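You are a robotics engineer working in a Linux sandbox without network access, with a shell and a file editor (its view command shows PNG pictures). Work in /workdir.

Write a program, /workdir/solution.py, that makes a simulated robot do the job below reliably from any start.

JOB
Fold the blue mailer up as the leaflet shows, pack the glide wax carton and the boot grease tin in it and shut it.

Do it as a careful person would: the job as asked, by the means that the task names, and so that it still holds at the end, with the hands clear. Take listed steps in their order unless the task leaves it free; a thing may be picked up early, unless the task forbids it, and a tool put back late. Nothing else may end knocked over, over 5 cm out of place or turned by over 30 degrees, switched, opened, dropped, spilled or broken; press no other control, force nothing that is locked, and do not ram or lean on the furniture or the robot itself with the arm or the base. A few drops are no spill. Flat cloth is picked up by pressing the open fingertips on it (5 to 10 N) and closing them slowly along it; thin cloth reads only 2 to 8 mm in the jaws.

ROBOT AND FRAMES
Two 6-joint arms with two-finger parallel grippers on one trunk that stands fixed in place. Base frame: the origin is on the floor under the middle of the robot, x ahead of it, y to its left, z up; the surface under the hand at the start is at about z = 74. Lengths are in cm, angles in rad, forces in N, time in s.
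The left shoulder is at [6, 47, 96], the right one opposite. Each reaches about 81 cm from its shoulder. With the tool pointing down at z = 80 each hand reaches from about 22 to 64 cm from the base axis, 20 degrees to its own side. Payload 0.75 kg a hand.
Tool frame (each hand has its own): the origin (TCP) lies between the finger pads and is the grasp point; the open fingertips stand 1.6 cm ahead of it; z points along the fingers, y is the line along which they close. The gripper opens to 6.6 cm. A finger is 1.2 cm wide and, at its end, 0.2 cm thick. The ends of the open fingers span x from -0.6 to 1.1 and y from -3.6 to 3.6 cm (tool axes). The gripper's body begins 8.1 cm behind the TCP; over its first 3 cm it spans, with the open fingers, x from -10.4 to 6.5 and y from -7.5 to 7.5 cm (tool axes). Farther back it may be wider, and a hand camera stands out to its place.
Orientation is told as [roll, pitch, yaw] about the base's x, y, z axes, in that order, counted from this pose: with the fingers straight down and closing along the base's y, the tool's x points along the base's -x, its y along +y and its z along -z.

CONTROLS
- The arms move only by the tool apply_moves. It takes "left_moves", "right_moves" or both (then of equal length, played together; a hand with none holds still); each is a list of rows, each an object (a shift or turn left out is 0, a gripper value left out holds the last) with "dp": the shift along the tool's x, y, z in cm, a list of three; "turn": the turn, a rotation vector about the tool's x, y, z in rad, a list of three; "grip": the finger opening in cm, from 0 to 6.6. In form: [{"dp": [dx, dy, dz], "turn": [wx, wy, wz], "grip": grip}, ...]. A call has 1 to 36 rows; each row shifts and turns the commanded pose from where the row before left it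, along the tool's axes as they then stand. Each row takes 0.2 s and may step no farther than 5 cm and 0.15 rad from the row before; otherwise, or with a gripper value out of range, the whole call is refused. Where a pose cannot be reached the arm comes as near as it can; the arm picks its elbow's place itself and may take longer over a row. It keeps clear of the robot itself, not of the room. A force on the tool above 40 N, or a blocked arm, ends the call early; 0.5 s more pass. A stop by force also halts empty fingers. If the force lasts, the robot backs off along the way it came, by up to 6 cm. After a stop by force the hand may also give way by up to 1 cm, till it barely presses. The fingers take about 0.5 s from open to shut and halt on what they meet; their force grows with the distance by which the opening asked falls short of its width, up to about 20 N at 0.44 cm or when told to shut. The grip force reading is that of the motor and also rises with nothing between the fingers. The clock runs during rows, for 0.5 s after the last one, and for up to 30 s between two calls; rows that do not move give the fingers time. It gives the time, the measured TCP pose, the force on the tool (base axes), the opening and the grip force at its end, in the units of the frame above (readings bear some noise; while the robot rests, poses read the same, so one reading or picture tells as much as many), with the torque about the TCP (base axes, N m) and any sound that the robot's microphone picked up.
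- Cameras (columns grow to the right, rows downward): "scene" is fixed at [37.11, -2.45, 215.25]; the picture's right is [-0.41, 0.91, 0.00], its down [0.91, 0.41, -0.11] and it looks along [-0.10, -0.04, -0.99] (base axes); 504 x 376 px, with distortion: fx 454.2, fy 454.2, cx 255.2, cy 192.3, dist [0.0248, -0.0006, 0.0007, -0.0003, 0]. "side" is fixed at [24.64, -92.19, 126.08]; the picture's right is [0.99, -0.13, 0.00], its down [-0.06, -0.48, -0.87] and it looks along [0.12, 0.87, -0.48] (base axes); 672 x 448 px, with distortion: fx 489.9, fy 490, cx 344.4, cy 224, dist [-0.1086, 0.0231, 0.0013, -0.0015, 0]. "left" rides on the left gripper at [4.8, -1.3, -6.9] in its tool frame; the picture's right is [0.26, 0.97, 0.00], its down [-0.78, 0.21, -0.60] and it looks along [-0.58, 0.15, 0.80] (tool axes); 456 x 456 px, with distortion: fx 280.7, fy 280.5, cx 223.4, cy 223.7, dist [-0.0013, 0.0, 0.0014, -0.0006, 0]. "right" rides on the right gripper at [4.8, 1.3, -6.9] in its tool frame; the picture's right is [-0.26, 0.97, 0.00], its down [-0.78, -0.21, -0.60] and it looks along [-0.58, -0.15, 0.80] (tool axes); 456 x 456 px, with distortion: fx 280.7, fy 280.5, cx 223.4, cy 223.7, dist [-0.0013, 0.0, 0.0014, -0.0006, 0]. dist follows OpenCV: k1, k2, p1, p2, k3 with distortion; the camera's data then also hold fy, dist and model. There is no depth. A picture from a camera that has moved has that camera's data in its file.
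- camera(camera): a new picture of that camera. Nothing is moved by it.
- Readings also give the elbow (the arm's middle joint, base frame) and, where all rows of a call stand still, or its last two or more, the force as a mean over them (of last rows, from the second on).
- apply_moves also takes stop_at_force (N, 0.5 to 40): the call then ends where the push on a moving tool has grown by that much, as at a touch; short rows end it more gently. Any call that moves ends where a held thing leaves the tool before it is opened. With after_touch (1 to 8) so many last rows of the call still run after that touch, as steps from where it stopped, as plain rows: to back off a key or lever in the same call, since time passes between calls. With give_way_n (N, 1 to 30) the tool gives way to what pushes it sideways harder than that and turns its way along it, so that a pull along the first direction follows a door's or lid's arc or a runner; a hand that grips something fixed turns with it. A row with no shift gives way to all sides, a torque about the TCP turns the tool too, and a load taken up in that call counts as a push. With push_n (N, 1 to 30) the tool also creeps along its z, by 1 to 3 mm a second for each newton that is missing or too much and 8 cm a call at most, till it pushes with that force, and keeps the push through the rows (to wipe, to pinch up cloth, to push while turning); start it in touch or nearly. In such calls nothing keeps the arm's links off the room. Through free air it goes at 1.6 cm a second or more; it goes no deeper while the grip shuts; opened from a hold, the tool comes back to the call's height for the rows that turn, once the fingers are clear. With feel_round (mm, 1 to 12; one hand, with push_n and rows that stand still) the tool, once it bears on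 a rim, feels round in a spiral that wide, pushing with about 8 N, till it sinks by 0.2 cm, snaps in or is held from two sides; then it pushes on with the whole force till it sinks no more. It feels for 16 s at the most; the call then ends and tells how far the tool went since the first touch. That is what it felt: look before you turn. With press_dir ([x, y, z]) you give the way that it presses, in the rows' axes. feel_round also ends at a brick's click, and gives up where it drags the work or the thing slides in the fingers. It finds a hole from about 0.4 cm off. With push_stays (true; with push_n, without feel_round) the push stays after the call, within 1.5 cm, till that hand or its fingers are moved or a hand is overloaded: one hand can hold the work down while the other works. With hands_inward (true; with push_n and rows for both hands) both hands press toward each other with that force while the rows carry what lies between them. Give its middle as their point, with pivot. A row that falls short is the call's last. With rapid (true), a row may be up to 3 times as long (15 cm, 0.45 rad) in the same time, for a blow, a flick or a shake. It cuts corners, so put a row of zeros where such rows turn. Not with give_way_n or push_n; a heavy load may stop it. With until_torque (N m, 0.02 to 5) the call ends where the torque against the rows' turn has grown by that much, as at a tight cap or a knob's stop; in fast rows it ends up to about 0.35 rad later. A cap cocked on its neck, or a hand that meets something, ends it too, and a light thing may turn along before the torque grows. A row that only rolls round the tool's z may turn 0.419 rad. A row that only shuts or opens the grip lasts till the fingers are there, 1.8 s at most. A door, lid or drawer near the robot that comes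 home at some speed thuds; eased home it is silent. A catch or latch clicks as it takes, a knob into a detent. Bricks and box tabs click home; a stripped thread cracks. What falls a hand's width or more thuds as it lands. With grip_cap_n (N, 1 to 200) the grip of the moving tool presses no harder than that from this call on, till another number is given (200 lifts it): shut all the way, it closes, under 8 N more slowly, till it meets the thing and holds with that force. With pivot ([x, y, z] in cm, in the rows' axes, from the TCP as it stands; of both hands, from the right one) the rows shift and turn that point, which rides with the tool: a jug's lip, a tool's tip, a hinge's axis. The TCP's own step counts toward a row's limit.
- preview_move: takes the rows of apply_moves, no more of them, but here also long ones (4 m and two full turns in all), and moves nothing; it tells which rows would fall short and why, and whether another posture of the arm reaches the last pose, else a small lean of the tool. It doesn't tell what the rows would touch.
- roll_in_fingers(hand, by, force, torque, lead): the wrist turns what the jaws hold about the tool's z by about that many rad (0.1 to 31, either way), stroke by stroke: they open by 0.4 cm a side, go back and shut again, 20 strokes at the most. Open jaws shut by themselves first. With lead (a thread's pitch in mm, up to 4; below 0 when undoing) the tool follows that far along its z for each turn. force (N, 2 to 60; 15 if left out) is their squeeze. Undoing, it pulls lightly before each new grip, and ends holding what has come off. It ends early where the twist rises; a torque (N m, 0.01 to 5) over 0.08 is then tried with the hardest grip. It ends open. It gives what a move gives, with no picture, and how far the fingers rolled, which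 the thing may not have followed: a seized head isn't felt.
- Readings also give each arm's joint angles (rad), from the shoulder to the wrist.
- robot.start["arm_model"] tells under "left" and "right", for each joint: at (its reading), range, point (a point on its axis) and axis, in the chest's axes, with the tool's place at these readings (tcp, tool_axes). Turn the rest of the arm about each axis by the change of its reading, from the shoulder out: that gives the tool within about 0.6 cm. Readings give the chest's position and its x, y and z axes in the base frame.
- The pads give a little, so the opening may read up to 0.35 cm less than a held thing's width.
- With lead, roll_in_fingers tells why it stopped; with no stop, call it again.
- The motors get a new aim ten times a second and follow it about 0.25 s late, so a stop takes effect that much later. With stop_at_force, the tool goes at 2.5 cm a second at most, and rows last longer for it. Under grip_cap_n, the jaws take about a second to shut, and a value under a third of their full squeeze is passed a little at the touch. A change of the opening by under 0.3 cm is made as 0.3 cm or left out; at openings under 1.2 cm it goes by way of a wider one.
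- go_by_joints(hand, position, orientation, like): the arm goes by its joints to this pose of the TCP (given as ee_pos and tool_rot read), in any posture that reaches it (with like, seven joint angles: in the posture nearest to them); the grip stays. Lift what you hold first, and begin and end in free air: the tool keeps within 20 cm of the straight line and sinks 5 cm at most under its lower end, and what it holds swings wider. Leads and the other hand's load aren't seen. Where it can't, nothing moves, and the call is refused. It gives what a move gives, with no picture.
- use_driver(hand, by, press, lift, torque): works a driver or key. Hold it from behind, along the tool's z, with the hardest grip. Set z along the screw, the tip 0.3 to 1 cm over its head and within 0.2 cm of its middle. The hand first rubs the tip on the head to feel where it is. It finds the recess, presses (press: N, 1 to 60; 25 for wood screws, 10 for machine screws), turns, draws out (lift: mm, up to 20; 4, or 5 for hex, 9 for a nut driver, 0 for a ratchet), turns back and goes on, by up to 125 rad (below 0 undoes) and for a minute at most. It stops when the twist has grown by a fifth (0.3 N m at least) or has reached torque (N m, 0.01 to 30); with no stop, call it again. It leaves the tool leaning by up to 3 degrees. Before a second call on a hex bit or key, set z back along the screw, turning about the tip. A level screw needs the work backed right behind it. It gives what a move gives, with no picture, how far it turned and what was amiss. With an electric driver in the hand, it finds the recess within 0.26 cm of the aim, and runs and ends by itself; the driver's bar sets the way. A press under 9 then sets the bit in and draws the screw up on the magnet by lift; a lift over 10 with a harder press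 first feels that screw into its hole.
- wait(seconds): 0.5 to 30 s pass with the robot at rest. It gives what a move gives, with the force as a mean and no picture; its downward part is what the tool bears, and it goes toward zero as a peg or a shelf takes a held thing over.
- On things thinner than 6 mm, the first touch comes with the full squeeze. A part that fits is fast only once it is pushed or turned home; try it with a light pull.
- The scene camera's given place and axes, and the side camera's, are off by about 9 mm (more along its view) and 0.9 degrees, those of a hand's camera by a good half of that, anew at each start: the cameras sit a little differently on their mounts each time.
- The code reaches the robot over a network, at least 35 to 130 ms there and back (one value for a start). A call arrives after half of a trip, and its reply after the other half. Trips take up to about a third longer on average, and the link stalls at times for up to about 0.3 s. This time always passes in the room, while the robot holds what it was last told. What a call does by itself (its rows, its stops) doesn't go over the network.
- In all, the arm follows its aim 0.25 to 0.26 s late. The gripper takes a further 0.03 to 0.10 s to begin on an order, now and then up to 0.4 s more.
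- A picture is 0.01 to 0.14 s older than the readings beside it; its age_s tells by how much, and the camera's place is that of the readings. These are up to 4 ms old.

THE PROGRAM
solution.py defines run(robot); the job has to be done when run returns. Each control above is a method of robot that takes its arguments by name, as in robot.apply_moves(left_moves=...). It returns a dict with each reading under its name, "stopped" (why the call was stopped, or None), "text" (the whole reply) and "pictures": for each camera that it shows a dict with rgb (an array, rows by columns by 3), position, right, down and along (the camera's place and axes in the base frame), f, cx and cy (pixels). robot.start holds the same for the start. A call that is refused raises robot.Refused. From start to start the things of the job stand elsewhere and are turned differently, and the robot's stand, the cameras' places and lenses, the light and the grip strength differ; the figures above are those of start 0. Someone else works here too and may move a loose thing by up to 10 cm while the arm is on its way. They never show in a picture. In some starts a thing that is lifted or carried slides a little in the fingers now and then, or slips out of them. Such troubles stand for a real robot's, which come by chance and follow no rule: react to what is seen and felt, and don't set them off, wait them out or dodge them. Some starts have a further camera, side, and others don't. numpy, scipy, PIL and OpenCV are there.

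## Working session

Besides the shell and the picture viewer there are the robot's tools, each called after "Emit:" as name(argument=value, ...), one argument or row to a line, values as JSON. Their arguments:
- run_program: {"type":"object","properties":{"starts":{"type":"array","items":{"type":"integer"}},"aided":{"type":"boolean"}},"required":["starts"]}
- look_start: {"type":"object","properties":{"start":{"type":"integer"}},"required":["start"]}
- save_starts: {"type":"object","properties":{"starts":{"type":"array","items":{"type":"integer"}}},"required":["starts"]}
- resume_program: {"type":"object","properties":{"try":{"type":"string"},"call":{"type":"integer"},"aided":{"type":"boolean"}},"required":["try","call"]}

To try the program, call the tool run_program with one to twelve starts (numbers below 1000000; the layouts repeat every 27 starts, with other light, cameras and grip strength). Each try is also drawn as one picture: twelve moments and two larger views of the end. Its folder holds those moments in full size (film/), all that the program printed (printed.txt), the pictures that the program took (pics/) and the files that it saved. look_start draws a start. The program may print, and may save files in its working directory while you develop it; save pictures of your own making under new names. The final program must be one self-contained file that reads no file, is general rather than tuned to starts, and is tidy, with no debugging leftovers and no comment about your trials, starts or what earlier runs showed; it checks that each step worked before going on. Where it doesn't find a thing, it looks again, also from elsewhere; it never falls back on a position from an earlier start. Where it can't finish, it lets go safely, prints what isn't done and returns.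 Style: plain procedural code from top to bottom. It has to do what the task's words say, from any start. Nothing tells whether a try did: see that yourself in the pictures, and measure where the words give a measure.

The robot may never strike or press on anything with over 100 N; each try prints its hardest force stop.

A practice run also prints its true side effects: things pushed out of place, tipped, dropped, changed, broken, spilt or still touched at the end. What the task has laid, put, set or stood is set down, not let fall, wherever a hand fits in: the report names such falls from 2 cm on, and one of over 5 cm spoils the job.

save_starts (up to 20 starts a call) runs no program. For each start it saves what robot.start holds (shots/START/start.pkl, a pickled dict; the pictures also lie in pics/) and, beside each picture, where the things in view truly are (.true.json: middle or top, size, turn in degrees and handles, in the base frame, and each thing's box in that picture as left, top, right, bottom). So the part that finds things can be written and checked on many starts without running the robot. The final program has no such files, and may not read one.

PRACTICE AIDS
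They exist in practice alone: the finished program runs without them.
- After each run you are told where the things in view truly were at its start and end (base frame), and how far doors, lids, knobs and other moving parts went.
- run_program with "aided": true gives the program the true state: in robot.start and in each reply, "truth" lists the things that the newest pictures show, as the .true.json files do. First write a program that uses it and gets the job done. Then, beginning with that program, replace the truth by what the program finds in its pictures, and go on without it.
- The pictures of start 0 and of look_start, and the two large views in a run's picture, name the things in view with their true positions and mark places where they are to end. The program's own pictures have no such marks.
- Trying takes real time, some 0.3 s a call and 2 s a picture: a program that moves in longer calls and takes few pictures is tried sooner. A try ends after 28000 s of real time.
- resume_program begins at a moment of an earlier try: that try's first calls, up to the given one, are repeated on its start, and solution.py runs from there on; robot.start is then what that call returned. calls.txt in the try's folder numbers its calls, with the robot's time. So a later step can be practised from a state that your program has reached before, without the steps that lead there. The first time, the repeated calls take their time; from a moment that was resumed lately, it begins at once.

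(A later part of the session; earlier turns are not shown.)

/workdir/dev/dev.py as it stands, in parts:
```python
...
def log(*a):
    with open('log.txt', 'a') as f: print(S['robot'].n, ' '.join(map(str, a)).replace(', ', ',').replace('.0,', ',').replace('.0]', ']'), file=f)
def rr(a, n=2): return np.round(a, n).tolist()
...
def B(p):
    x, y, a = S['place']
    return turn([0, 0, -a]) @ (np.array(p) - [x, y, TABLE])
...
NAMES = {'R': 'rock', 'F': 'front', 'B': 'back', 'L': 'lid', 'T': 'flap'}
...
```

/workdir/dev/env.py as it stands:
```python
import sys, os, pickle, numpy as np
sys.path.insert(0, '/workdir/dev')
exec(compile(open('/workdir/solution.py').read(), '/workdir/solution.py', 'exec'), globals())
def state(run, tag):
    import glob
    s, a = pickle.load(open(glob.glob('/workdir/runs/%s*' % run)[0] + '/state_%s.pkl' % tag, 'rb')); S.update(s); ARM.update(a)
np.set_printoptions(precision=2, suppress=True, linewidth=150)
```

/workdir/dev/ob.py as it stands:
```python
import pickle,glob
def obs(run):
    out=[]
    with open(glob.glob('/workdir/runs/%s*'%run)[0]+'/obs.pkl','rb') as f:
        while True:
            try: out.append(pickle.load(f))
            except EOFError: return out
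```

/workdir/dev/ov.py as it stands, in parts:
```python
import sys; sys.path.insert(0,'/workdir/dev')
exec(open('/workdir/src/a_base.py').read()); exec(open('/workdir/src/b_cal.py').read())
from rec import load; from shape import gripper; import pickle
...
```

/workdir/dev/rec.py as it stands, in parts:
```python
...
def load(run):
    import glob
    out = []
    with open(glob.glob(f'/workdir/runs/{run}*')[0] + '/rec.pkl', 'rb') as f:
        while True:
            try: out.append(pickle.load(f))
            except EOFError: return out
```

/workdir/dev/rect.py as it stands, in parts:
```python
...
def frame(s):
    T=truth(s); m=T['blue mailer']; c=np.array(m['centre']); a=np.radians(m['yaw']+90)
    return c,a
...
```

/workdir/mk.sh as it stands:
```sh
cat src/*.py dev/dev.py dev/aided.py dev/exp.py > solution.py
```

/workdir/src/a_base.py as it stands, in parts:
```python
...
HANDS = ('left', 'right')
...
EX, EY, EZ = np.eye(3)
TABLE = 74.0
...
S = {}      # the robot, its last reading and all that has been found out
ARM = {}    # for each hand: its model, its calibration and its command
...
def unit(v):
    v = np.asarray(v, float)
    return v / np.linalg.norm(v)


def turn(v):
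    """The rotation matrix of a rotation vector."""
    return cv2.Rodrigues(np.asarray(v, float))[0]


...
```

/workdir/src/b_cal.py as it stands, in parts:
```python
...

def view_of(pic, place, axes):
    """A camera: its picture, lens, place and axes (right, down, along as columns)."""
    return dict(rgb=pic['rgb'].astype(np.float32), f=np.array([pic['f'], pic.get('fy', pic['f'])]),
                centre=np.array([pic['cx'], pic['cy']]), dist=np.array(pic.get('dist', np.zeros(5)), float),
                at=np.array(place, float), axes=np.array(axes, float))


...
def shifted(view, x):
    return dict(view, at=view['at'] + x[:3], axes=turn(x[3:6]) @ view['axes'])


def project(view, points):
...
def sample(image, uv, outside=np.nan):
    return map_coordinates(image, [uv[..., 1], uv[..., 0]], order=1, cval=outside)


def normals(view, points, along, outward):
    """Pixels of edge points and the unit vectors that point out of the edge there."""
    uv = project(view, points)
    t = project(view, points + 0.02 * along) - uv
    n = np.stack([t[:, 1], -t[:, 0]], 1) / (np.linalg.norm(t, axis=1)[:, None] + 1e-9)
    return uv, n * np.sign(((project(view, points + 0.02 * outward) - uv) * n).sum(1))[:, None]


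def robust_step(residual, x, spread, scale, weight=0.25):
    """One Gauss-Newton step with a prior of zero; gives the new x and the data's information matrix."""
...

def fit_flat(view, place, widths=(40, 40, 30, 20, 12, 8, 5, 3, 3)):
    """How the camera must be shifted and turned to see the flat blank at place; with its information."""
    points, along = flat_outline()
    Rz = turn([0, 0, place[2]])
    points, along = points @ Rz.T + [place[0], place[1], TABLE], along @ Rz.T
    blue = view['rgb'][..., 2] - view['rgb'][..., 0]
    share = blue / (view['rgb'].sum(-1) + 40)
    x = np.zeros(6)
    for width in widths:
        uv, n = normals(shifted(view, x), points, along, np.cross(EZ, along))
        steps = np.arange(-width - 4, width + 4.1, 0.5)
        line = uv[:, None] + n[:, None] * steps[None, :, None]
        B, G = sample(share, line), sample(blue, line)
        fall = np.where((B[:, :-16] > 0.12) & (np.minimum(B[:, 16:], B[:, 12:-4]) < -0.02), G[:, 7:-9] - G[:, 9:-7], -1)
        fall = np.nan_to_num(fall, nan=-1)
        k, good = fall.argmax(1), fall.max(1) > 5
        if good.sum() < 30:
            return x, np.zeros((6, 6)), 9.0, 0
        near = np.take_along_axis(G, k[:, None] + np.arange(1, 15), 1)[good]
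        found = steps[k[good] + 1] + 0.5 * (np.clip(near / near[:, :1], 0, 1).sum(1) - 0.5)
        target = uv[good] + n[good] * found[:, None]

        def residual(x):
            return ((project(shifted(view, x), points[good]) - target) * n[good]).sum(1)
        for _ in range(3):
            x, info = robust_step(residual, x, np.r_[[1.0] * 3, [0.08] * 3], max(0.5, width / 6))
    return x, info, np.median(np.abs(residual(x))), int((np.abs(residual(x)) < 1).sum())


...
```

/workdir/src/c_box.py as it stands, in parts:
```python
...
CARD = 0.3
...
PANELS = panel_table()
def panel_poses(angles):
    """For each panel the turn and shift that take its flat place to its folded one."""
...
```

View /workdir/v/a.png

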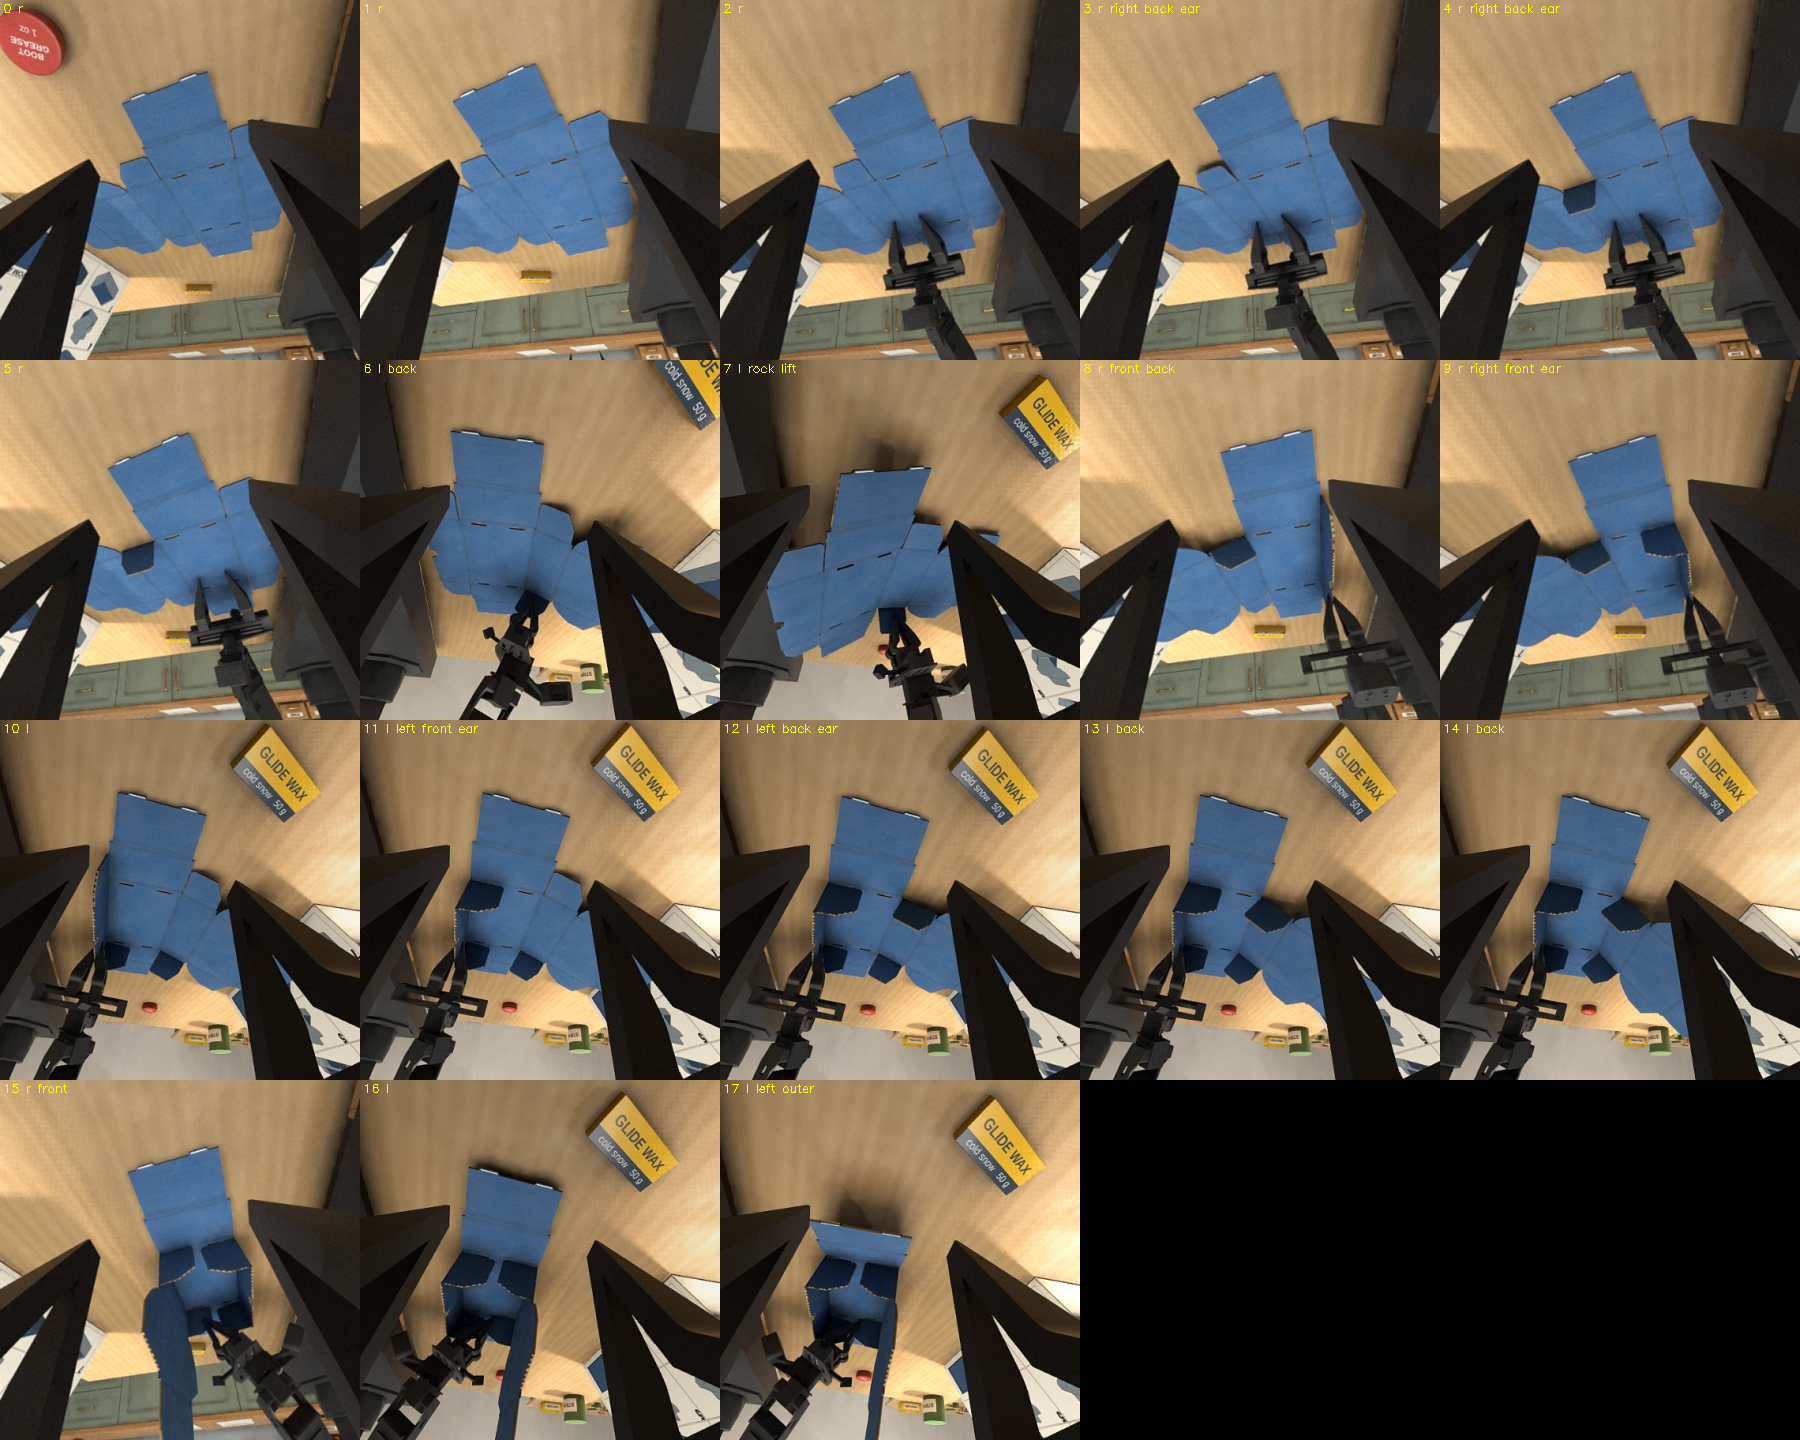

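```bash
cd /workdir && python3 - <<'EOF'
import pickle, numpy as np, cv2
T=[]
for s in range(27):
    st=pickle.load(open('shots/%d/start.pkl'%s,'rb')); im=cv2.resize(st['pictures']['scene']['rgb'],(280,209),interpolation=cv2.INTER_AREA).copy()
    cv2.putText(im,str(s)+(' s' if 'side' in st['pictures'] else ''),(3,14),0,0.5,(255,255,0),1); T.append(im)
T.append(T[0]*0)
cv2.imwrite('v/a.png',np.vstack([np.hstack(T[i:i+7]) for i in range(0,28,7)])[...,::-1])
EOF
cat dev/shape.py; cat shots/0/pics/*scene.true.json | head -c 1500
```

```text
import numpy as np
import functools
def box(x,y,z,step=0.8):
    g=[np.linspace(a,b,max(2,int(abs(b-a)/step)+2)) for a,b in (x,y,z)]
    P=np.array(np.meshgrid(*g)).reshape(3,-1).T
    m=sum((P[:,i]==g[i][0])|(P[:,i]==g[i][-1]) for i in range(3))>=1
    return P[m]
@functools.lru_cache(None)
def gripper(g,hand='right'):
    parts={}
    for s,n in((1,'f+'),(-1,'f-')):
        P=[]
        for d in np.arange(0,9.01,0.4):
            x0,x1=-0.19-0.196*d,0.85+0.222*min(d,7); t=min(0.2+0.37*d,2.9)
            P+=[[x,s*(g/2+y),1.64-d] for x in np.linspace(x0,x1,4) for y in (0,t)]
        parts[n]=np.array(P)
    parts['rail']=box((-2.8,2.8),(-7.5,7.5),(-9.6,-7.4))
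    parts['body']=box((-2.6,2.6),(-3.2,3.2),(-21,-9.6),1.5)
    parts['d405']=np.r_[box((-10.8,-6),(-2.1,2.1),(-12.5,-8.8)),box((-6,-2.6),(-1.5,1.5),(-13,-11))]
    y=1.5 if hand=='right' else -1.5; parts['cam']=box((3,6.6),(y-1,y+1),(-9.2,-7.0))
    return parts
{"time_s": 0.0, "things": [{"name": "blue mailer", "centre": [32.4, -14.9, 74.1], "size": [18.6, 11.3, 0.3], "yaw": -85.0, "tilt": 0, "foot_top_z": [74.0, 74.3], "box": [196, 184, 264, 238]}, {"name": "glide wax carton", "centre": [29.8, 22.1, 74.9], "size": [8.5, 4.2, 1.8], "yaw": -142.0, "tilt": 0, "foot_top_z": [74.0, 75.8], "box": [334, 247, 353, 268]}, {"name": "blue mailer inside", "top": [32.8, -14.8, 74.3], "size": [14.2, 8.6], "yaw": -85.0}, {"name": "boot grease tin", "centre": [33.0, -44.3, 74.9], "size": [5.2, 5.2, 1.9], "yaw": -34.0, "tilt": 0, "foot_top_z": [74.0, 75.9], "box": [135, 166, 152, 181]}, {"name": "blue mailer right inner wall", "centre": [34.1, -34.2, 74.1], "handles": [[34.3, -36.5, 74.1]], "moves": "turns", "axis": [-1.0, -0.09, 0.0], "pivot": [33.8, -31.1, 74.1], "now": 0.0, "shut_open": [90.0, 0.0], "box": [157, 173, 187, 210]}, {"name": "blue mailer left wall top", "centre": [31.1, 1.1, 74.1], "moves": "turns", "axis": [1.0, 0.09, 0.0], "pivot": [31.1, 0.7, 74.1], "now": 0.0, "shut_open": [90.0, 0.0], "box": [277, 212, 285, 228]}, {"name": "blue mailer left inner wall", "centre": [30.8, 4.5, 74.1], "handles": [[30.6, 6.8, 74.1]], "moves": "turns", "axis": [1.0, 0.09, 0.0], "pivot": [31.0, 1.4, 74.1], "now": 0.0, "shut_open": [90.0, 0.0], "box": [280, 213, 303, 235]}, {"name": "blue mailer right wall top", "centre": [33.8, -30.8, 74.1], "moves": "turns", "axis": [-1.0, -0.09, 0.0], "pivot": [33.8, -30.4, 74.1], "now": 0.0, "shut_open": [90.0, 0.
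```

View /workdir/v/a.png

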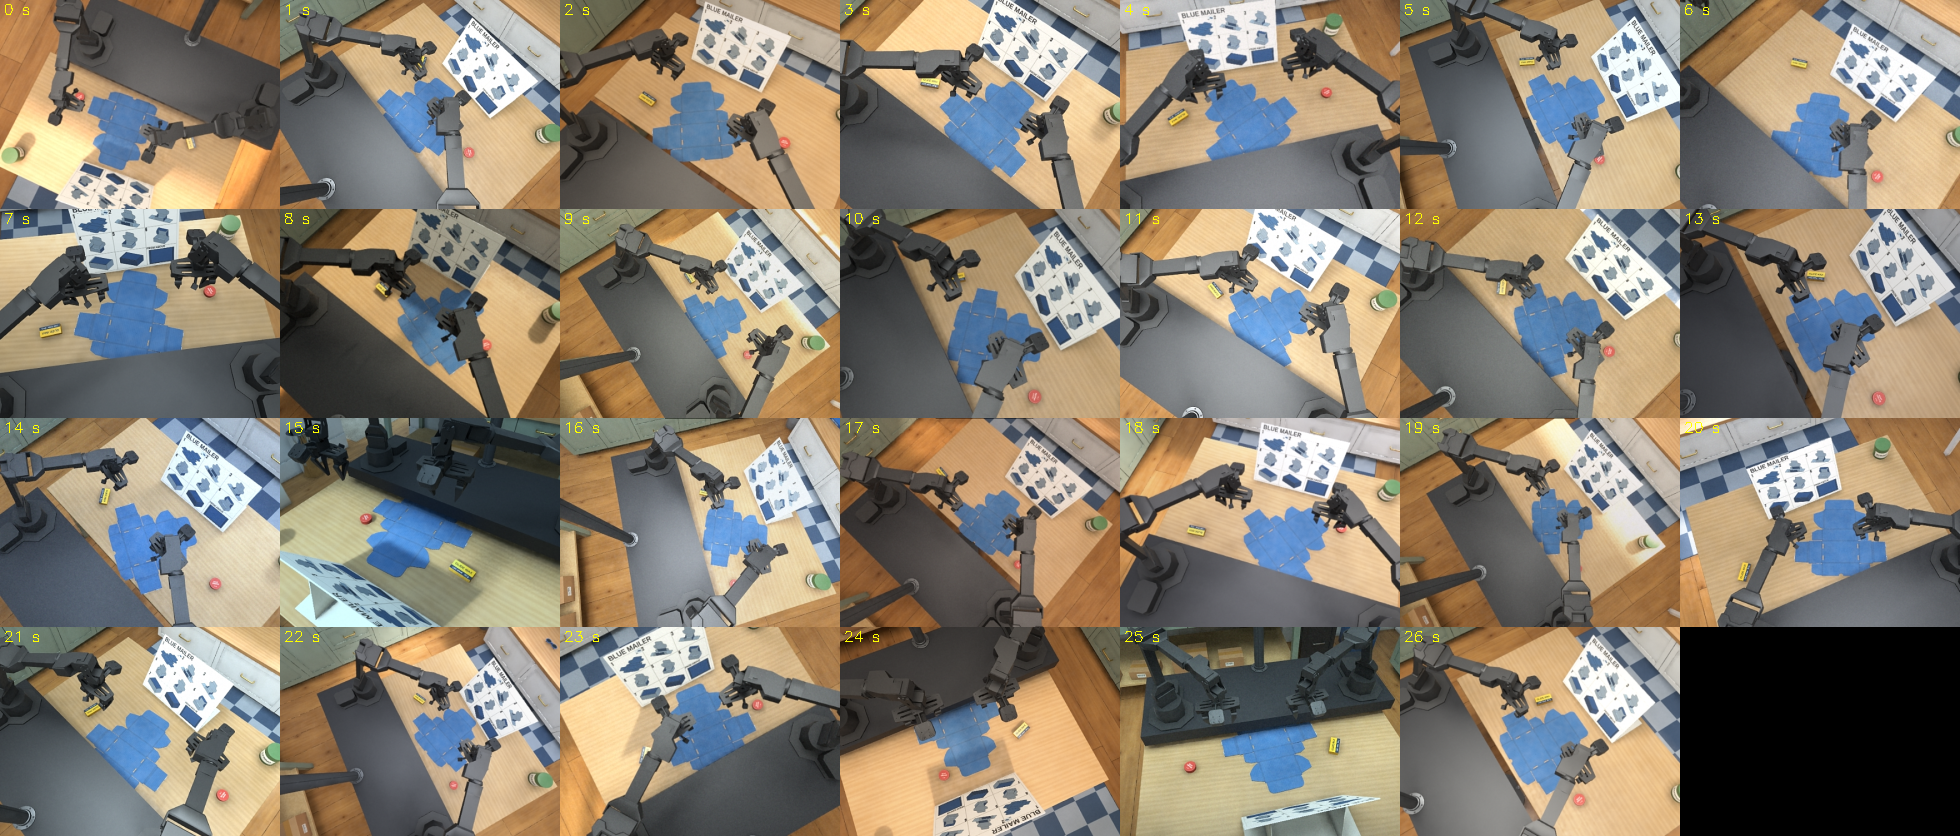

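```bash
cd /workdir && cat > dev/col.py <<'EOF'
exec(open('/workdir/dev/env.py').read())
import json
def lab(rgb):
    L=np.log(rgb.astype(np.float32)+6); return np.stack([L[...,2]-L[...,0], L[...,1]-(L[...,0]+L[...,2])/2, L.mean(-1)],-1)
for s in range(27):
    st=pickle.load(open('shots/%d/start.pkl'%s,'rb')); out=[]
    for c in ('scene','left','right'):
        im=st['pictures'][c]['rgb']; X=lab(cv2.GaussianBlur(im,(0,0),1)).reshape(-1,3)
        bl=X[(X[:,0]>0.45)&(X[:,2]>3.9)]; tb=X[(X[:,0]<-0.05)&(X[:,2]>4.7)]
        r=''
        r+='b%s '%rr(np.median(bl,0)) if len(bl)>500 else 'b- '
        r+='t%s '%rr(np.median(tb,0)) if len(tb)>500 else 't- '
        if c!='scene': r+='f%s'%rr(np.median(lab(im[330:420,30:60].astype(float)).reshape(-1,3),0))
        out.append(r.replace(', ',','))
    print(s,' | '.join(out))
EOF
python3 dev/col.py
```

```text
0 b[0.6299999952316284,0.009999999776482582,4.849999904632568] t[-0.5099999904632568,0.05999999865889549,5.139999866485596]  | b[0.6299999952316284,0.029999999329447746,4.550000190734863] t[-0.5199999809265137,0.07000000029802322,4.909999847412109] f[-0.14000000059604645,0.029999999329447746,5.329999923706055] | b[0.6600000262260437,0.029999999329447746,4.820000171661377] t[-0.47999998927116394,0.07000000029802322,5.119999885559082] f[-0.12999999523162842,0.019999999552965164,3.490000009536743]
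1 b[0.7099999785423279,0.029999999329447746,4.929999828338623] t[-0.4300000071525574,0.05999999865889549,5.190000057220459]  | b[0.7099999785423279,0.019999999552965164,4.690000057220459] t[-0.4699999988079071,0.05999999865889549,4.980000019073486] f[-0.05999999865889549,0.019999999552965164,5.489999771118164] | b[0.7200000286102295,0.009999999776482582,4.730000019073486] t[-0.44999998807907104,0.05000000074505806,5.019999980926514] f[-0.11999999731779099,0.019999999552965164,3.25]
2 b[0.5400000214576721,0.03999999910593033,4.849999904632568] t[-0.550000011920929,0.05999999865889549,5.130000114440918]  | b[0.6100000143051147,0.03999999910593033,4.920000076293945] t[-0.5600000023841858,0.07999999821186066,5.130000114440918] f[-0.03999999910593033,0.019999999552965164,5.440000057220459] | b[0.6000000238418579,0.05999999865889549,4.920000076293945] t[-0.5299999713897705,0.07999999821186066,5.159999847412109] f[-0.2199999988079071,0.05000000074505806,3.509999990463257]
3 b[0.6700000166893005,0.029999999329447746,4.949999809265137] t[-0.44999998807907104,0.05999999865889549,5.260000228881836]  | b[0.7300000190734863,0.029999999329447746,4.769999980926514] t[-0.4399999976158142,0.07000000029802322,5.059999942779541] f[-0.0,0.019999999552965164,5.21999979019165] | b[0.6700000166893005,0.029999999329447746,4.929999828338623] t[-0.4699999988079071,0.05000000074505806,5.230000019073486] f[-0.10999999940395355,0.009999999776482582,3.5399999618530273]
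4 b[0.7200000286102295,0.029999999329447746,4.920000076293945] t[-0.4300000071525574,0.05000000074505806,5.139999866485596]  | b[0.7599999904632568,0.029999999329447746,4.989999771118164] t[-0.4099999964237213,0.05999999865889549,5.210000038146973] f[0.1899999976158142,0.0,5.230000019073486] | b[0.8199999928474426,0.019999999552965164,4.829999923706055] t[-0.36000001430511475,0.05000000074505806,5.090000152587891] f[0.05999999865889549,0.0,3.4200000762939453]
5 b[0.7400000095367432,0.029999999329447746,4.940000057220459] t[-0.38999998569488525,0.05999999865889549,5.179999828338623]  | b[0.6700000166893005,0.019999999552965164,4.909999847412109] t[-0.4699999988079071,0.05000000074505806,5.130000114440918] f[-0.0,0.0,5.190000057220459] | b[0.7599999904632568,0.03999999910593033,4.78000020980835] t[-0.38999998569488525,0.05999999865889549,5.070000171661377] f[-0.03999999910593033,0.019999999552965164,3.3399999141693115]
6 b[0.7099999785423279,0.019999999552965164,4.920000076293945] t[-0.4000000059604645,0.05000000074505806,5.210000038146973]  | b[0.550000011920929,0.019999999552965164,4.789999961853027] t[-0.6000000238418579,0.09000000357627869,4.920000076293945] f[-0.47999998927116394,0.05999999865889549,5.099999904632568] | b[0.75,0.029999999329447746,4.880000114440918] t[-0.4300000071525574,0.05999999865889549,5.130000114440918] f[-0.029999999329447746,0.009999999776482582,3.559999942779541]
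7 b[0.800000011920929,0.03999999910593033,4.78000020980835] t[-0.3499999940395355,0.07000000029802322,5.090000152587891]  | b[0.8100000023841858,0.019999999552965164,4.610000133514404] t[-0.38999998569488525,0.05999999865889549,4.920000076293945] f[0.03999999910593033,0.009999999776482582,5.300000190734863] | b[0.8299999833106995,0.029999999329447746,4.679999828338623] t[-0.3499999940395355,0.05999999865889549,4.96999979019165] f[0.10999999940395355,0.019999999552965164,3.299999952316284]
8 b[0.5799999833106995,0.05000000074505806,4.699999809265137] t[-0.5400000214576721,0.07999999821186066,5.119999885559082]  | b[0.550000011920929,0.03999999910593033,4.659999847412109] t[-0.5799999833106995,0.07000000029802322,5.079999923706055] f[-0.1599999964237213,0.03999999910593033,5.059999942779541] | b[0.550000011920929,0.05999999865889549,5.03000020980835] t[-0.44999998807907104,0.09000000357627869,5.289999961853027] f[-0.18000000715255737,0.05000000074505806,3.0899999141693115]
9 b[0.6200000047683716,0.05000000074505806,4.980000019073486] t[-0.4699999988079071,0.10000000149011612,4.949999809265137]  | b[0.6399999856948853,0.05000000074505806,4.760000228881836] t[-0.49000000953674316,0.07000000029802322,5.019999980926514] f[-0.09000000357627869,0.029999999329447746,5.409999847412109] | b[0.6399999856948853,0.05999999865889549,4.900000095367432] t[-0.47999998927116394,0.07999999821186066,5.139999866485596] f[-0.10000000149011612,0.03999999910593033,3.4600000381469727]
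10 b[0.699999988079071,0.029999999329447746,4.730000019073486] t[-0.4300000071525574,0.05999999865889549,5.03000020980835]  | b[0.7400000095367432,0.029999999329447746,4.880000114440918] t[-0.4399999976158142,0.05999999865889549,5.079999923706055] f[0.17000000178813934,0.019999999552965164,5.050000190734863] | b[0.7699999809265137,0.029999999329447746,4.670000076293945] t[-0.4099999964237213,0.05999999865889549,4.980000019073486] f[-0.03999999910593033,0.019999999552965164,3.2200000286102295]
11 b[0.6800000071525574,0.029999999329447746,5.059999942779541] t[-0.41999998688697815,0.05999999865889549,5.269999980926514]  | b[0.6899999976158142,0.019999999552965164,4.840000152587891] t[-0.4699999988079071,0.05999999865889549,5.079999923706055] f[-0.03999999910593033,0.019999999552965164,5.550000190734863] | b[0.7099999785423279,0.05000000074505806,5.110000133514404] t[-0.4000000059604645,0.07000000029802322,5.260000228881836] f[-0.05000000074505806,0.029999999329447746,3.609999895095825]
12 b[0.6800000071525574,0.03999999910593033,4.849999904632568] t[-0.44999998807907104,0.07000000029802322,5.139999866485596]  | b[0.6899999976158142,0.019999999552965164,4.820000171661377] t[-0.4699999988079071,0.05999999865889549,5.050000190734863] f[-0.03999999910593033,0.009999999776482582,5.5] | b[0.6800000071525574,0.029999999329447746,4.840000152587891] t[-0.4399999976158142,0.05000000074505806,5.119999885559082] f[-0.17000000178813934,0.009999999776482582,3.630000114440918]
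13 b[0.7300000190734863,0.009999999776482582,4.71999979019165] t[-0.38999998569488525,0.03999999910593033,5.090000152587891]  | b[0.7599999904632568,0.0,4.769999980926514] t[-0.41999998688697815,0.03999999910593033,5.050000190734863] f[-0.009999999776482582,-0.0,4.489999771118164] | b[0.6399999856948853,0.029999999329447746,4.769999980926514] t[-0.5099999904632568,0.05000000074505806,5.159999847412109] f[-0.1599999964237213,0.0,3.380000114440918]
14 b[0.8600000143051147,0.009999999776482582,4.909999847412109] t[-0.23000000417232513,0.03999999910593033,5.260000228881836]  | b[0.7300000190734863,-0.019999999552965164,4.739999771118164] t[-0.4000000059604645,0.009999999776482582,5.039999961853027] f[-0.009999999776482582,-0.029999999329447746,5.440000057220459] | b[0.8100000023841858,0.009999999776482582,4.769999980926514] t[-0.3499999940395355,0.029999999329447746,5.03000020980835] f[0.03999999910593033,-0.019999999552965164,3.180000066757202]
15 b[0.9399999976158142,0.05999999865889549,4.760000228881836] t[-0.23999999463558197,0.10999999940395355,5.159999847412109]  | b[0.6000000238418579,0.019999999552965164,4.809999942779541] t[-0.5299999713897705,0.05000000074505806,5.119999885559082] f[0.09000000357627869,0.009999999776482582,4.679999828338623] | b[0.5799999833106995,0.009999999776482582,4.739999771118164] t[-0.5,0.05000000074505806,5.300000190734863] f[-0.20000000298023224,-0.0,3.319999933242798]
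16 b[0.6899999976158142,0.019999999552965164,5.070000171661377] t[-0.4300000071525574,0.07000000029802322,4.989999771118164]  | b[0.6800000071525574,0.009999999776482582,4.730000019073486] t[-0.4300000071525574,0.029999999329447746,5.010000228881836] f[-0.05999999865889549,0.0,5.440000057220459] | b[0.6600000262260437,0.029999999329447746,5.210000038146973] t[-0.3400000035762787,0.07999999821186066,5.420000076293945] f[-0.09000000357627869,0.0,3.950000047683716]
17 b[0.5699999928474426,0.009999999776482582,4.769999980926514] t[-0.5600000023841858,0.03999999910593033,5.050000190734863]  | b[0.6299999952316284,0.029999999329447746,4.820000171661377] t[-0.5199999809265137,0.05999999865889549,5.090000152587891] f[-0.07999999821186066,0.009999999776482582,5.46999979019165] | b[0.6399999856948853,0.029999999329447746,4.78000020980835] t[-0.5,0.05999999865889549,5.099999904632568] f[-0.10999999940395355,0.019999999552965164,3.2799999713897705]
18 b[0.7099999785423279,0.009999999776482582,5.0] t[-0.4000000059604645,0.03999999910593033,5.239999771118164]  | b[0.6399999856948853,0.019999999552965164,4.800000190734863] t[-0.47999998927116394,0.03999999910593033,5.110000133514404] f[-0.07999999821186066,-0.0,5.329999923706055] | b[0.7699999809265137,0.009999999776482582,4.920000076293945] t[-0.38999998569488525,0.029999999329447746,5.260000228881836] f[0.0,-0.029999999329447746,3.5299999713897705]
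19 b[0.6399999856948853,0.029999999329447746,4.809999942779541] t[-0.4399999976158142,0.05999999865889549,5.099999904632568]  | b[0.6800000071525574,0.03999999910593033,4.889999866485596] t[-0.4699999988079071,0.07000000029802322,5.159999847412109] f[-0.1599999964237213,0.019999999552965164,3.2799999713897705] | b[0.6700000166893005,0.029999999329447746,4.690000057220459] t[-0.49000000953674316,0.05999999865889549,5.010000228881836] f[-0.12999999523162842,0.019999999552965164,3.180000066757202]
20 b[0.7300000190734863,0.019999999552965164,4.869999885559082] t[-0.4300000071525574,0.05999999865889549,5.119999885559082]  | b[0.8100000023841858,0.019999999552965164,4.699999809265137] t[-0.36000001430511475,0.07000000029802322,4.949999809265137] f[0.05000000074505806,0.019999999552965164,5.409999847412109] | b[0.8299999833106995,0.029999999329447746,4.71999979019165] t[-0.4000000059604645,0.07999999821186066,4.980000019073486] f[0.03999999910593033,0.019999999552965164,3.190000057220459]
21 b[0.7799999713897705,0.05000000074505806,4.949999809265137] t[-0.3700000047683716,0.07999999821186066,5.21999979019165]  | b[0.75,0.05000000074505806,4.769999980926514] t[-0.46000000834465027,0.09000000357627869,4.980000019073486] f[-0.019999999552965164,0.029999999329447746,5.480000019073486] | b[0.6800000071525574,0.05000000074505806,4.96999979019165] t[-0.46000000834465027,0.07000000029802322,5.170000076293945] f[-0.11999999731779099,0.029999999329447746,3.5399999618530273]
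22 b[0.75,0.019999999552965164,4.889999866485596] t[-0.38999998569488525,0.05000000074505806,5.150000095367432]  | b[0.7900000214576721,0.019999999552965164,4.71999979019165] t[-0.38999998569488525,0.05000000074505806,5.010000228881836] f[0.029999999329447746,0.0,4.849999904632568] | b[0.7799999713897705,0.029999999329447746,4.869999885559082] t[-0.3700000047683716,0.05000000074505806,5.190000057220459] f[0.0,0.0,3.559999942779541]
23 b[0.7200000286102295,0.029999999329447746,4.789999961853027] t[-0.41999998688697815,0.07000000029802322,5.199999809265137]  | b[0.7099999785423279,0.03999999910593033,4.78000020980835] t[-0.44999998807907104,0.05999999865889549,5.190000057220459] f[0.15000000596046448,0.019999999552965164,5.019999980926514] | b[0.7699999809265137,0.03999999910593033,4.75] t[-0.38999998569488525,0.05999999865889549,5.110000133514404] f[0.0,0.019999999552965164,3.319999933242798]
24 b[0.550000011920929,0.019999999552965164,4.820000171661377] t[-0.5699999928474426,0.05999999865889549,5.230000019073486]  | b[0.5699999928474426,0.03999999910593033,4.880000114440918] t[-0.49000000953674316,0.07999999821186066,5.320000171661377] f[-0.10999999940395355,0.029999999329447746,5.389999866485596] | b[0.5799999833106995,0.03999999910593033,4.849999904632568] t[-0.5099999904632568,0.07000000029802322,5.190000057220459] f[-0.1899999976158142,0.029999999329447746,4.639999866485596]
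25 b[0.8399999737739563,0.07000000029802322,4.929999828338623] t[-0.3199999928474426,0.10000000149011612,5.179999828338623]  | b[0.7200000286102295,0.03999999910593033,4.889999866485596] t[-0.41999998688697815,0.05999999865889549,5.210000038146973] f[0.18000000715255737,0.009999999776482582,5.110000133514404] | b[0.7699999809265137,0.03999999910593033,4.849999904632568] t[-0.3799999952316284,0.05999999865889549,5.190000057220459] f[0.0,0.019999999552965164,3.390000104904175]
26 b[0.6399999856948853,0.029999999329447746,4.989999771118164] t[-0.47999998927116394,0.05999999865889549,5.21999979019165]  | b[0.7300000190734863,0.019999999552965164,4.849999904632568] t[-0.44999998807907104,0.05999999865889549,5.059999942779541] f[0.009999999776482582,0.009999999776482582,5.559999942779541] | b[0.7200000286102295,0.03999999910593033,4.869999885559082] t[-0.4399999976158142,0.07000000029802322,5.239999771118164] f[-0.029999999329447746,0.019999999552965164,3.5299999713897705]
```

```bash
cd /workdir && python3 - <<'EOF'
import re
p='src/b_cal.py'; s=open(p).read()
s=s.replace('''    return dict(rgb=pic['rgb'].astype(np.float32), f=np.array([pic['f'], pic.get('fy', pic['f'])]),
                centre=np.array([pic['cx'], pic['cy']]), dist=np.array(pic.get('dist', np.zeros(5)), float),
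                at=np.array(place, float), axes=np.array(axes, float))
''','''    return dict(colours(pic['rgb']), f=np.array([pic['f'], pic.get('fy', pic['f'])]),
                centre=np.array([pic['cx'], pic['cy']]), dist=np.array(pic.get('dist', np.zeros(5)), float),
                at=np.array(place, float), axes=np.array(axes, float))
''')
s=s.replace('''def view_of(pic, place, axes):''','''def ramp(x, zero, one):
    return np.clip((x - zero) / (one - zero), 0, 1)


def colours(rgb):
    """A picture's brightness and hues, balanced by the table's wood, and where it shows blue card and wood."""
    rgb = rgb.astype(np.float32)
    r, g, b = np.log(cv2.GaussianBlur(rgb, (0, 0), 0.6) + 6).transpose(2, 0, 1)
    bright, blue, green = (r + g + b) / 3, b - r, g - (r + b) / 2
    table = (bright > 4.4) & (np.abs(blue + 0.42) < 0.27) & (np.abs(green - 0.06) < 0.1)
    if table.sum() > 500:
        blue, green = blue - np.median(blue[table]) - 0.44, green - np.median(green[table]) + 0.06
    return dict(rgb=rgb, bright=bright, blue=blue, green=green, card=ramp(blue, 0.22, 0.42),
                wood=ramp(blue, -0.14, -0.28) * ramp(bright, 3.5, 3.9))


def view_of(pic, place, axes):''')
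open(p,'w').write(s)
EOF
cat > src/d_see.py <<'EOF'


# ---------------------------------------------------------------- seeing the mailer

def panel_edges():
    """Points on the panels' outlines with their panel's number and direction, and each panel's half planes."""
    number, points, along = [], [], []
    bounds = np.tile([0.0, 0, -1], (len(PANELS), 8, 1))
    for i, (name, panel) in enumerate(PANELS.items()):
        corners = np.array(panel[3], float)
        for j, (a, b) in enumerate(zip(corners, np.roll(corners, -1, 0))):
            way = unit(b - a)
            bounds[i, j] = -way[1], way[0], way[1] * a[0] - way[0] * a[1]
            n = 0 if 'top' in name else int(np.linalg.norm(b - a) / 0.5)
            for k in range(n):
                number.append(i)
                points.append([*(a + (b - a) * (k + 0.5) / n), 0])
                along.append([*way, 0])
    return np.array(number), np.array(points), np.array(along), bounds


EDGE_OF, EDGE_AT, EDGE_ALONG, BOUNDS = panel_edges()


def placed(place, angles):
    """All panels' turns and shifts in the base frame."""
    R, t = map(np.array, zip(*panel_poses(angles).values()))
    Rz = turn([0, 0, place[2]])
    return Rz @ R, t @ Rz.T + [place[0], place[1], TABLE]


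def crossings(eye, points, R, t):
    """How far along the ray from the eye to each point (1 is at the point) it meets each panel; inf if not."""
    e = np.einsum('pji,pj->pi', R, eye - t)[:, None]
    d = (points - eye) @ R
    far = (CARD / 2 - e[..., 2]) / (d[..., 2] + 1e-9)
    hit = e + far[..., None] * d
    inside = (hit[..., :2] @ BOUNDS[..., :2].transpose(0, 2, 1) + BOUNDS[:, None, :, 2]).max(-1) < 0
    return np.where(inside & (far > 0), far, np.inf)


def visible_edges(view, R, t):
    """The edge points that a camera can see: their panels, flat and true places, directions, and which lie against the room."""
    A = R[EDGE_OF]
    facing = ((view['at'] - t[EDGE_OF] - np.einsum('nij,nj->ni', A, EDGE_AT)) * A[:, :, 2]).sum(1)
    flat = EDGE_AT + np.outer(facing > 0, EZ * CARD)
    points = np.einsum('nij,nj->ni', A, flat) + t[EDGE_OF]
    along = np.einsum('nij,nj->ni', A, EDGE_ALONG)
    outward = np.cross(A[:, :, 2], along)
    distance = np.linalg.norm(points - view['at'], axis=1)
    others = np.arange(len(R))[:, None] != EDGE_OF
    before = np.where(others, crossings(view['at'], points - 0.35 * outward, R, t), np.inf).min(0)
    beyond = np.where(others, crossings(view['at'], points + 0.45 * outward, R, t), np.inf)
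    level = np.abs((R[beyond.argmin(0), :, 2] * A[:, :, 2]).sum(1)) > 0.95
    gap = (beyond.min(0) - 1) * distance * np.abs(facing) / distance
    keep = (before > 1) & (np.abs(facing) > 0.1 * distance) & ~(level & (np.abs(gap) < 0.4)) & (gap > -0.6)
    return dict(panel=EDGE_OF[keep], flat=flat[keep], points=points[keep], along=along[keep], outward=outward[keep],
                free=np.isinf(gap[keep]))


def match_edges(view, edges, width):
    """Look for each edge up to width pixels to either side: its pixel, its normal, how well it shows, and how badly."""
    uv, n = normals(view, edges['points'], edges['along'], edges['outward'])
    steps = np.arange(-width - 4, width + 4.1, 0.5)
    line = uv[:, None] + n[:, None] * steps[None, :, None]
    bright, blue, card, wood = (sample(view[key], line, 0) for key in ('bright', 'blue', 'card', 'wood'))
    within, at, ahead, clear = slice(3, -13), slice(6, -10), slice(10, -6), slice(15, -1)
    change = np.abs(bright[:, ahead] - bright[:, at]) + np.maximum(0, blue[:, at] - blue[:, ahead])
    room = np.maximum(wood, ramp(bright, 4.3, 4.6) * (1 - card) * (view['name'] in HANDS))
    past = np.where(edges['free'][:, None], room[:, clear], np.maximum(card, wood)[:, clear])
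    strength = change * card[:, within] * past
    peak = np.pad((strength[:, 1:-1] >= strength[:, :-2]) & (strength[:, 1:-1] > strength[:, 2:]), ((0, 0), (1, 1)))
    good = peak * np.minimum(1, strength / 0.25)
    k = (good * np.exp(-(steps[8:-8] / width) ** 2) + 0.05 * peak * strength).argmax(1)
    rows = np.arange(len(k))
    trio = change[rows[:, None], np.clip(k[:, None] + [-1, 0, 1], 0, change.shape[1] - 1)]
    found = steps[8 + k] + np.clip(0.25 * (trio[:, 2] - trio[:, 0]) / (np.abs(2 * trio[:, 1] - trio[:, 0] - trio[:, 2]) + 1e-3), -0.5, 0.5)
    inner, outer = len(steps) // 2 - 7, len(steps) // 2 + 7
    wrong = wood[:, inner] + card[:, outer] * edges['free'] + 0.4 * card[:, inner] * card[:, outer] * ~edges['free']
    return uv + n * found[:, None], n, good[rows, k], wrong * (1 - good[rows, k])


def agreement(views, place, angles):
    """How many edge points are seen where the model has them, and how many are missed."""
    R, t = placed(place, angles)
    return np.sum([np.sum(match_edges(view, visible_edges(view, R, t), 2)[2:], axis=1) for view in views], axis=0)


def search_place(views, place, angles, span, step):
    """The place on a grid about the given one at which the mailer's outline best parts blue card from wood."""
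    R, t = placed([0, 0, 0], angles)
    xs, yaws = np.arange(-span[0], span[0] + 0.01, step), np.arange(-span[1], span[1] + 0.001, step / 18)
    shifts = np.array([[x, y, 0] for x in xs for y in xs])
    score = -0.3 * (shifts ** 2).sum(1) / span[0] ** 2 - 0.3 * yaws[:, None] ** 2 / span[1] ** 2
    for view in views:
        Rz = turn([0, 0, place[2]])
        edges = visible_edges(dict(at=Rz.T @ (view['at'] - [place[0], place[1], 0])), R, t)
        points, outward = (edges[key][edges['free']][::3] for key in ('points', 'outward'))
        evidence = cv2.GaussianBlur(view['card'] - view['wood'], (0, 0), 3 if view['name'] in HANDS else 1)
        for i, yaw in enumerate(place[2] + yaws):
            for side in (-1, 1):
                at = (points + side * (0.3 + 0.6 * step) * outward) @ turn([0, 0, yaw]).T + [place[0], place[1], 0]
                score[i] -= side * sample(evidence, project(view, at + shifts[:, None]), 0).sum(1)
    i, j = np.unravel_index(score.argmax(), score.shape)
    return place + np.r_[shifts[j, :2], yaws[i]]


def refine(views, place, angles, spreads, widths):
    """Fit the mailer's place and the angles in spreads to the edges in the views."""
    names = list(spreads)

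    def model(x):
        return place + x[:3], dict(angles, **{name: angles[name] + d for name, d in zip(names, x[3:])})
    x = np.zeros(3 + len(names))
    for width in widths:
        matches = []
        for view in views:
            edges = visible_edges(view, *placed(*model(x)))
            target, n, good, _ = match_edges(view, edges, width if view['name'] in HANDS else max(2, width // 2))
            matches.append((view, *(a[good > 0.3] for a in (edges['panel'], edges['flat'], target, n))))

        def residual(x):
            R, t = placed(*model(x))
            return np.concatenate([((project(view, np.einsum('nij,nj->ni', R[i], flat) + t[i]) - target) * n).sum(1)
                                   for view, i, flat, target, n in matches])
        for _ in range(2):
            x, _ = robust_step(residual, x, np.r_[2, 2, 0.15, list(spreads.values())], max(0.8, width / 4), 0.15)
    return model(x)


def fit_mailer(views, place, angles, loose, span):
    """The mailer's place and angles, of which those in loose may be far from what is expected."""
    spreads = {name: 12 if name in loose else 3 if abs(angles[name]) > 5 else 0.7 for name in list(PANELS)[1:]}
    spreads.update({name: spread for name, spread in dict(rock=8, lift=1).items() if name in loose})
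    if span[0] > 4:
        place = search_place(views, place, angles, span, 2)
    place = search_place(views, place, angles, (3, 0.2), 1)
    place, angles = refine(views, place, angles, {name: spreads[name] for name in loose}, (14, 10, 6, 4))
    for name in loose:
        if name in PANELS:
            tried = np.arange(-3, 125, 3.0)
            score = [agreement(views, place, dict(angles, **{name: a})) @ [1, -1] - abs(a - loose[name]) / 15 for a in tried]
            angles[name] = tried[np.argmax(score)]
    return refine(views, place, angles, spreads, (6, 4, 3, 2))
EOF
./mk.sh; cat > dev/tfit.py <<'EOF'
exec(open('/workdir/dev/env.py').read())
from ob import obs
import time
def prep(v, S_=None):
    v=dict(v); v.update(colours(v['rgb']))
    return shifted(v,S['scene']) if v['name']=='scene' and 'scene' in S and not v.get('done') else v
def true_state(o):
    T=o['truth']; m=T['M']; a=np.radians(m['yaw']+90)
    if 'low' in T and 'row' in T and T['low']['n']==T['row']['n']==m['n']:
        d=np.array(T['low']['pivot'])-T['row']['pivot']; a=0.6*(np.arctan2(d[1],d[0])-np.pi/2)+0.4*a
    ang={NAMES[k]:t['now'] for k,t in T.items() if k in NAMES and t['n']>=o['n']-1}
    return np.array([m['centre'][0],m['centre'][1],a])+o['S']['gauge'], ang
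def overlay(view, place, angles, scale=1.0):
    im=cv2.resize(view['rgb'].astype(np.uint8),None,fx=scale,fy=scale,interpolation=cv2.INTER_CUBIC)
    e=visible_edges(view,*placed(place,angles)); uv=project(view,e['points']); t,n,g,w=match_edges(view,e,2)
    for p,gg,ww,f in zip(uv,g,w,e['free']):
        cv2.circle(im,tuple(np.round(((p+0.5)*scale-0.5)*8).astype(int)),8,(0,255,0) if gg>0.3 else (255,0,0) if ww>0.5 else (255,255,0),-1,cv2.LINE_AA,3)
    return im
INV={v:k for k,v in NAMES.items()}
def test(run, show=(), verbose=True):
    O=obs(run); S.pop('scene',None); i=-1; ims=[]; est=None; rows=[]
    for o in O:
        if o['kind']=='surveyed':
            S.update(o['S']); ARM.update(o['ARM']); S.pop('scene',None)
            if 'scene' in o['S']: S['scene']=o['S']['scene']
            else: S['scene']=align_scene(prep(o['views'][0]))
        if o['kind']!='observe': continue
        i+=1
        if show and i not in show: continue
        views=[prep(dict(v,done='scene' in o['S'])) for v in o['views']]; tp,ta=true_state(o); t0=time.time()
        ang=dict(o['S']['angles']); flat=not any(abs(a)>3 for a in ang.values())
        place,A=fit_mailer(views,o['S']['place'],ang,o['expected'],(12,0.7) if flat else (3,0.2))
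        ag=agreement(views,place,A); d=place-tp
        bad=' '.join('%s=%.0f/%.0f'%(INV[k],A[k],ta[k]) for k in ta if abs(A[k]-ta[k])>3 or k in o['expected'])
        if 'rock' in o['expected']: bad+=' rock=%.0f/%d lift=%.1f'%(A['rock'],o['truth']['M']['tilt'],A['lift'])
        line='%2d %s d=%5.2f %5.2f %4.1f ag=%d/%d t=%.1f %s'%(i,o['h'][0],d[0],d[1],np.degrees(d[2]),ag[0],ag[1],time.time()-t0,bad)
        if verbose: print(line)
        rows.append((d,line))
        if show: ims.append(np.hstack([cv2.resize(overlay(v,place,A,1.5),(684*v['rgb'].shape[1]//v['rgb'].shape[0],684)) for v in views]))
    if ims: cv2.imwrite('/workdir/v/a.png',np.vstack(ims)[...,::-1])
    return rows
if __name__=='__main__':
    test(sys.argv[1],[int(a) for a in sys.argv[2:]])
EOF
python3 - <<'EOF'
p='/workdir/src/b_cal.py'; s=open(p).read()
s=s.replace("def fit_flat(view, place, widths=(40, 40, 30, 20, 12, 8, 5, 3, 3)):","def fit_flat(view, place, widths=(20, 20, 12, 8, 5, 3, 3), tilt=0.08):")
s=s.replace("np.r_[[1.0] * 3, [0.08] * 3], max(0.5","np.r_[[1.0] * 3, [tilt] * 3], max(0.5")
s=s.replace('''    share = blue / (view['rgb'].sum(-1) + 40)
''','')
s=s.replace("B, G = sample(share, line), sample(blue, line)","B, G = sample(view['blue'], line), sample(blue, line)")
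s=s.replace("(B[:, :-16] > 0.12) & (np.minimum(B[:, 16:], B[:, 12:-4]) < -0.02)","(B[:, :-16] > 0.35) & (np.minimum(B[:, 16:], B[:, 12:-4]) < -0.12)")
s=s.replace('''    blue = view['rgb'][..., 2] - view['rgb'][..., 0]
''','''    blue = np.exp(view['bright']) * 2 * np.sinh(view['blue'] / 2)
''')
open(p,'w').write(s)
p='/workdir/src/d_see.py'; s=open(p).read()
s+='''

def align_scene(view):
    """How the scene camera must be shifted and turned to agree with the hands about the flat blank."""
    return fit_flat(view, S['place'], (12, 12, 8, 5, 3, 2, 2), 0.016)[0]
'''
open(p,'w').write(s)
EOF
./mk.sh; python3 dev/tfit.py 054_start0
```

```text
 0 r d=-0.04 -0.04 -0.0 ag=528/16 t=0.3 
 1 r d=-0.08  0.04  0.3 ag=516/16 t=0.3 
 2 r d=-0.10  0.01  0.1 ag=453/11 t=0.3 
 3 r d= 0.01 -0.01  0.1 ag=466/19 t=0.7 rbe=11/13
 4 r d=-0.07 -0.07  0.1 ag=490/10 t=0.6 rbe=90/90
 5 r d=-0.07 -0.05  0.3 ag=514/10 t=0.2 
 6 l d=-0.12  0.11 -0.1 ag=487/66 t=0.7 B=23/24
 7 l d=-1.16 -0.03  0.6 ag=405/190 t=0.2 rbe=90/87 rock=33/34 lift=4.6
 8 r d=-0.05  0.12  0.2 ag=608/103 t=1.2 B=21/22 F=88/88
 9 r d= 0.01  0.13  0.1 ag=597/79 t=0.7 rfe=89/88
10 l d=-0.16  0.15 -0.1 ag=620/91 t=0.2 
11 l d=-0.12  0.08 -0.0 ag=626/76 t=0.7 lfe=89/86
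12 l d=-0.10  0.14 -0.1 ag=633/64 t=0.7 lbe=82/82
13 l d=-0.19  0.06 -0.1 ag=656/63 t=0.7 lbe=85/90 B=31/33
14 l d=-0.13  0.08 -0.2 ag=675/45 t=0.7 B=40/42
15 r d= 0.06  0.18  0.1 ag=525/36 t=0.7 F=81/81
16 l d=-0.28 -0.60 -0.1 ag=393/139 t=0.2 rfe=89/84
17 l d=-0.17 -0.11 -0.2 ag=467/51 t=0.6 
```

```bash
cd /workdir && python3 dev/tfit.py 054_start0 7 16
```

```text
 7 l d=-1.16 -0.03  0.6 ag=405/190 t=0.2 rbe=90/87 rock=33/34 lift=4.6
16 l d=-0.28 -0.60 -0.1 ag=393/139 t=0.2 rfe=89/84
```

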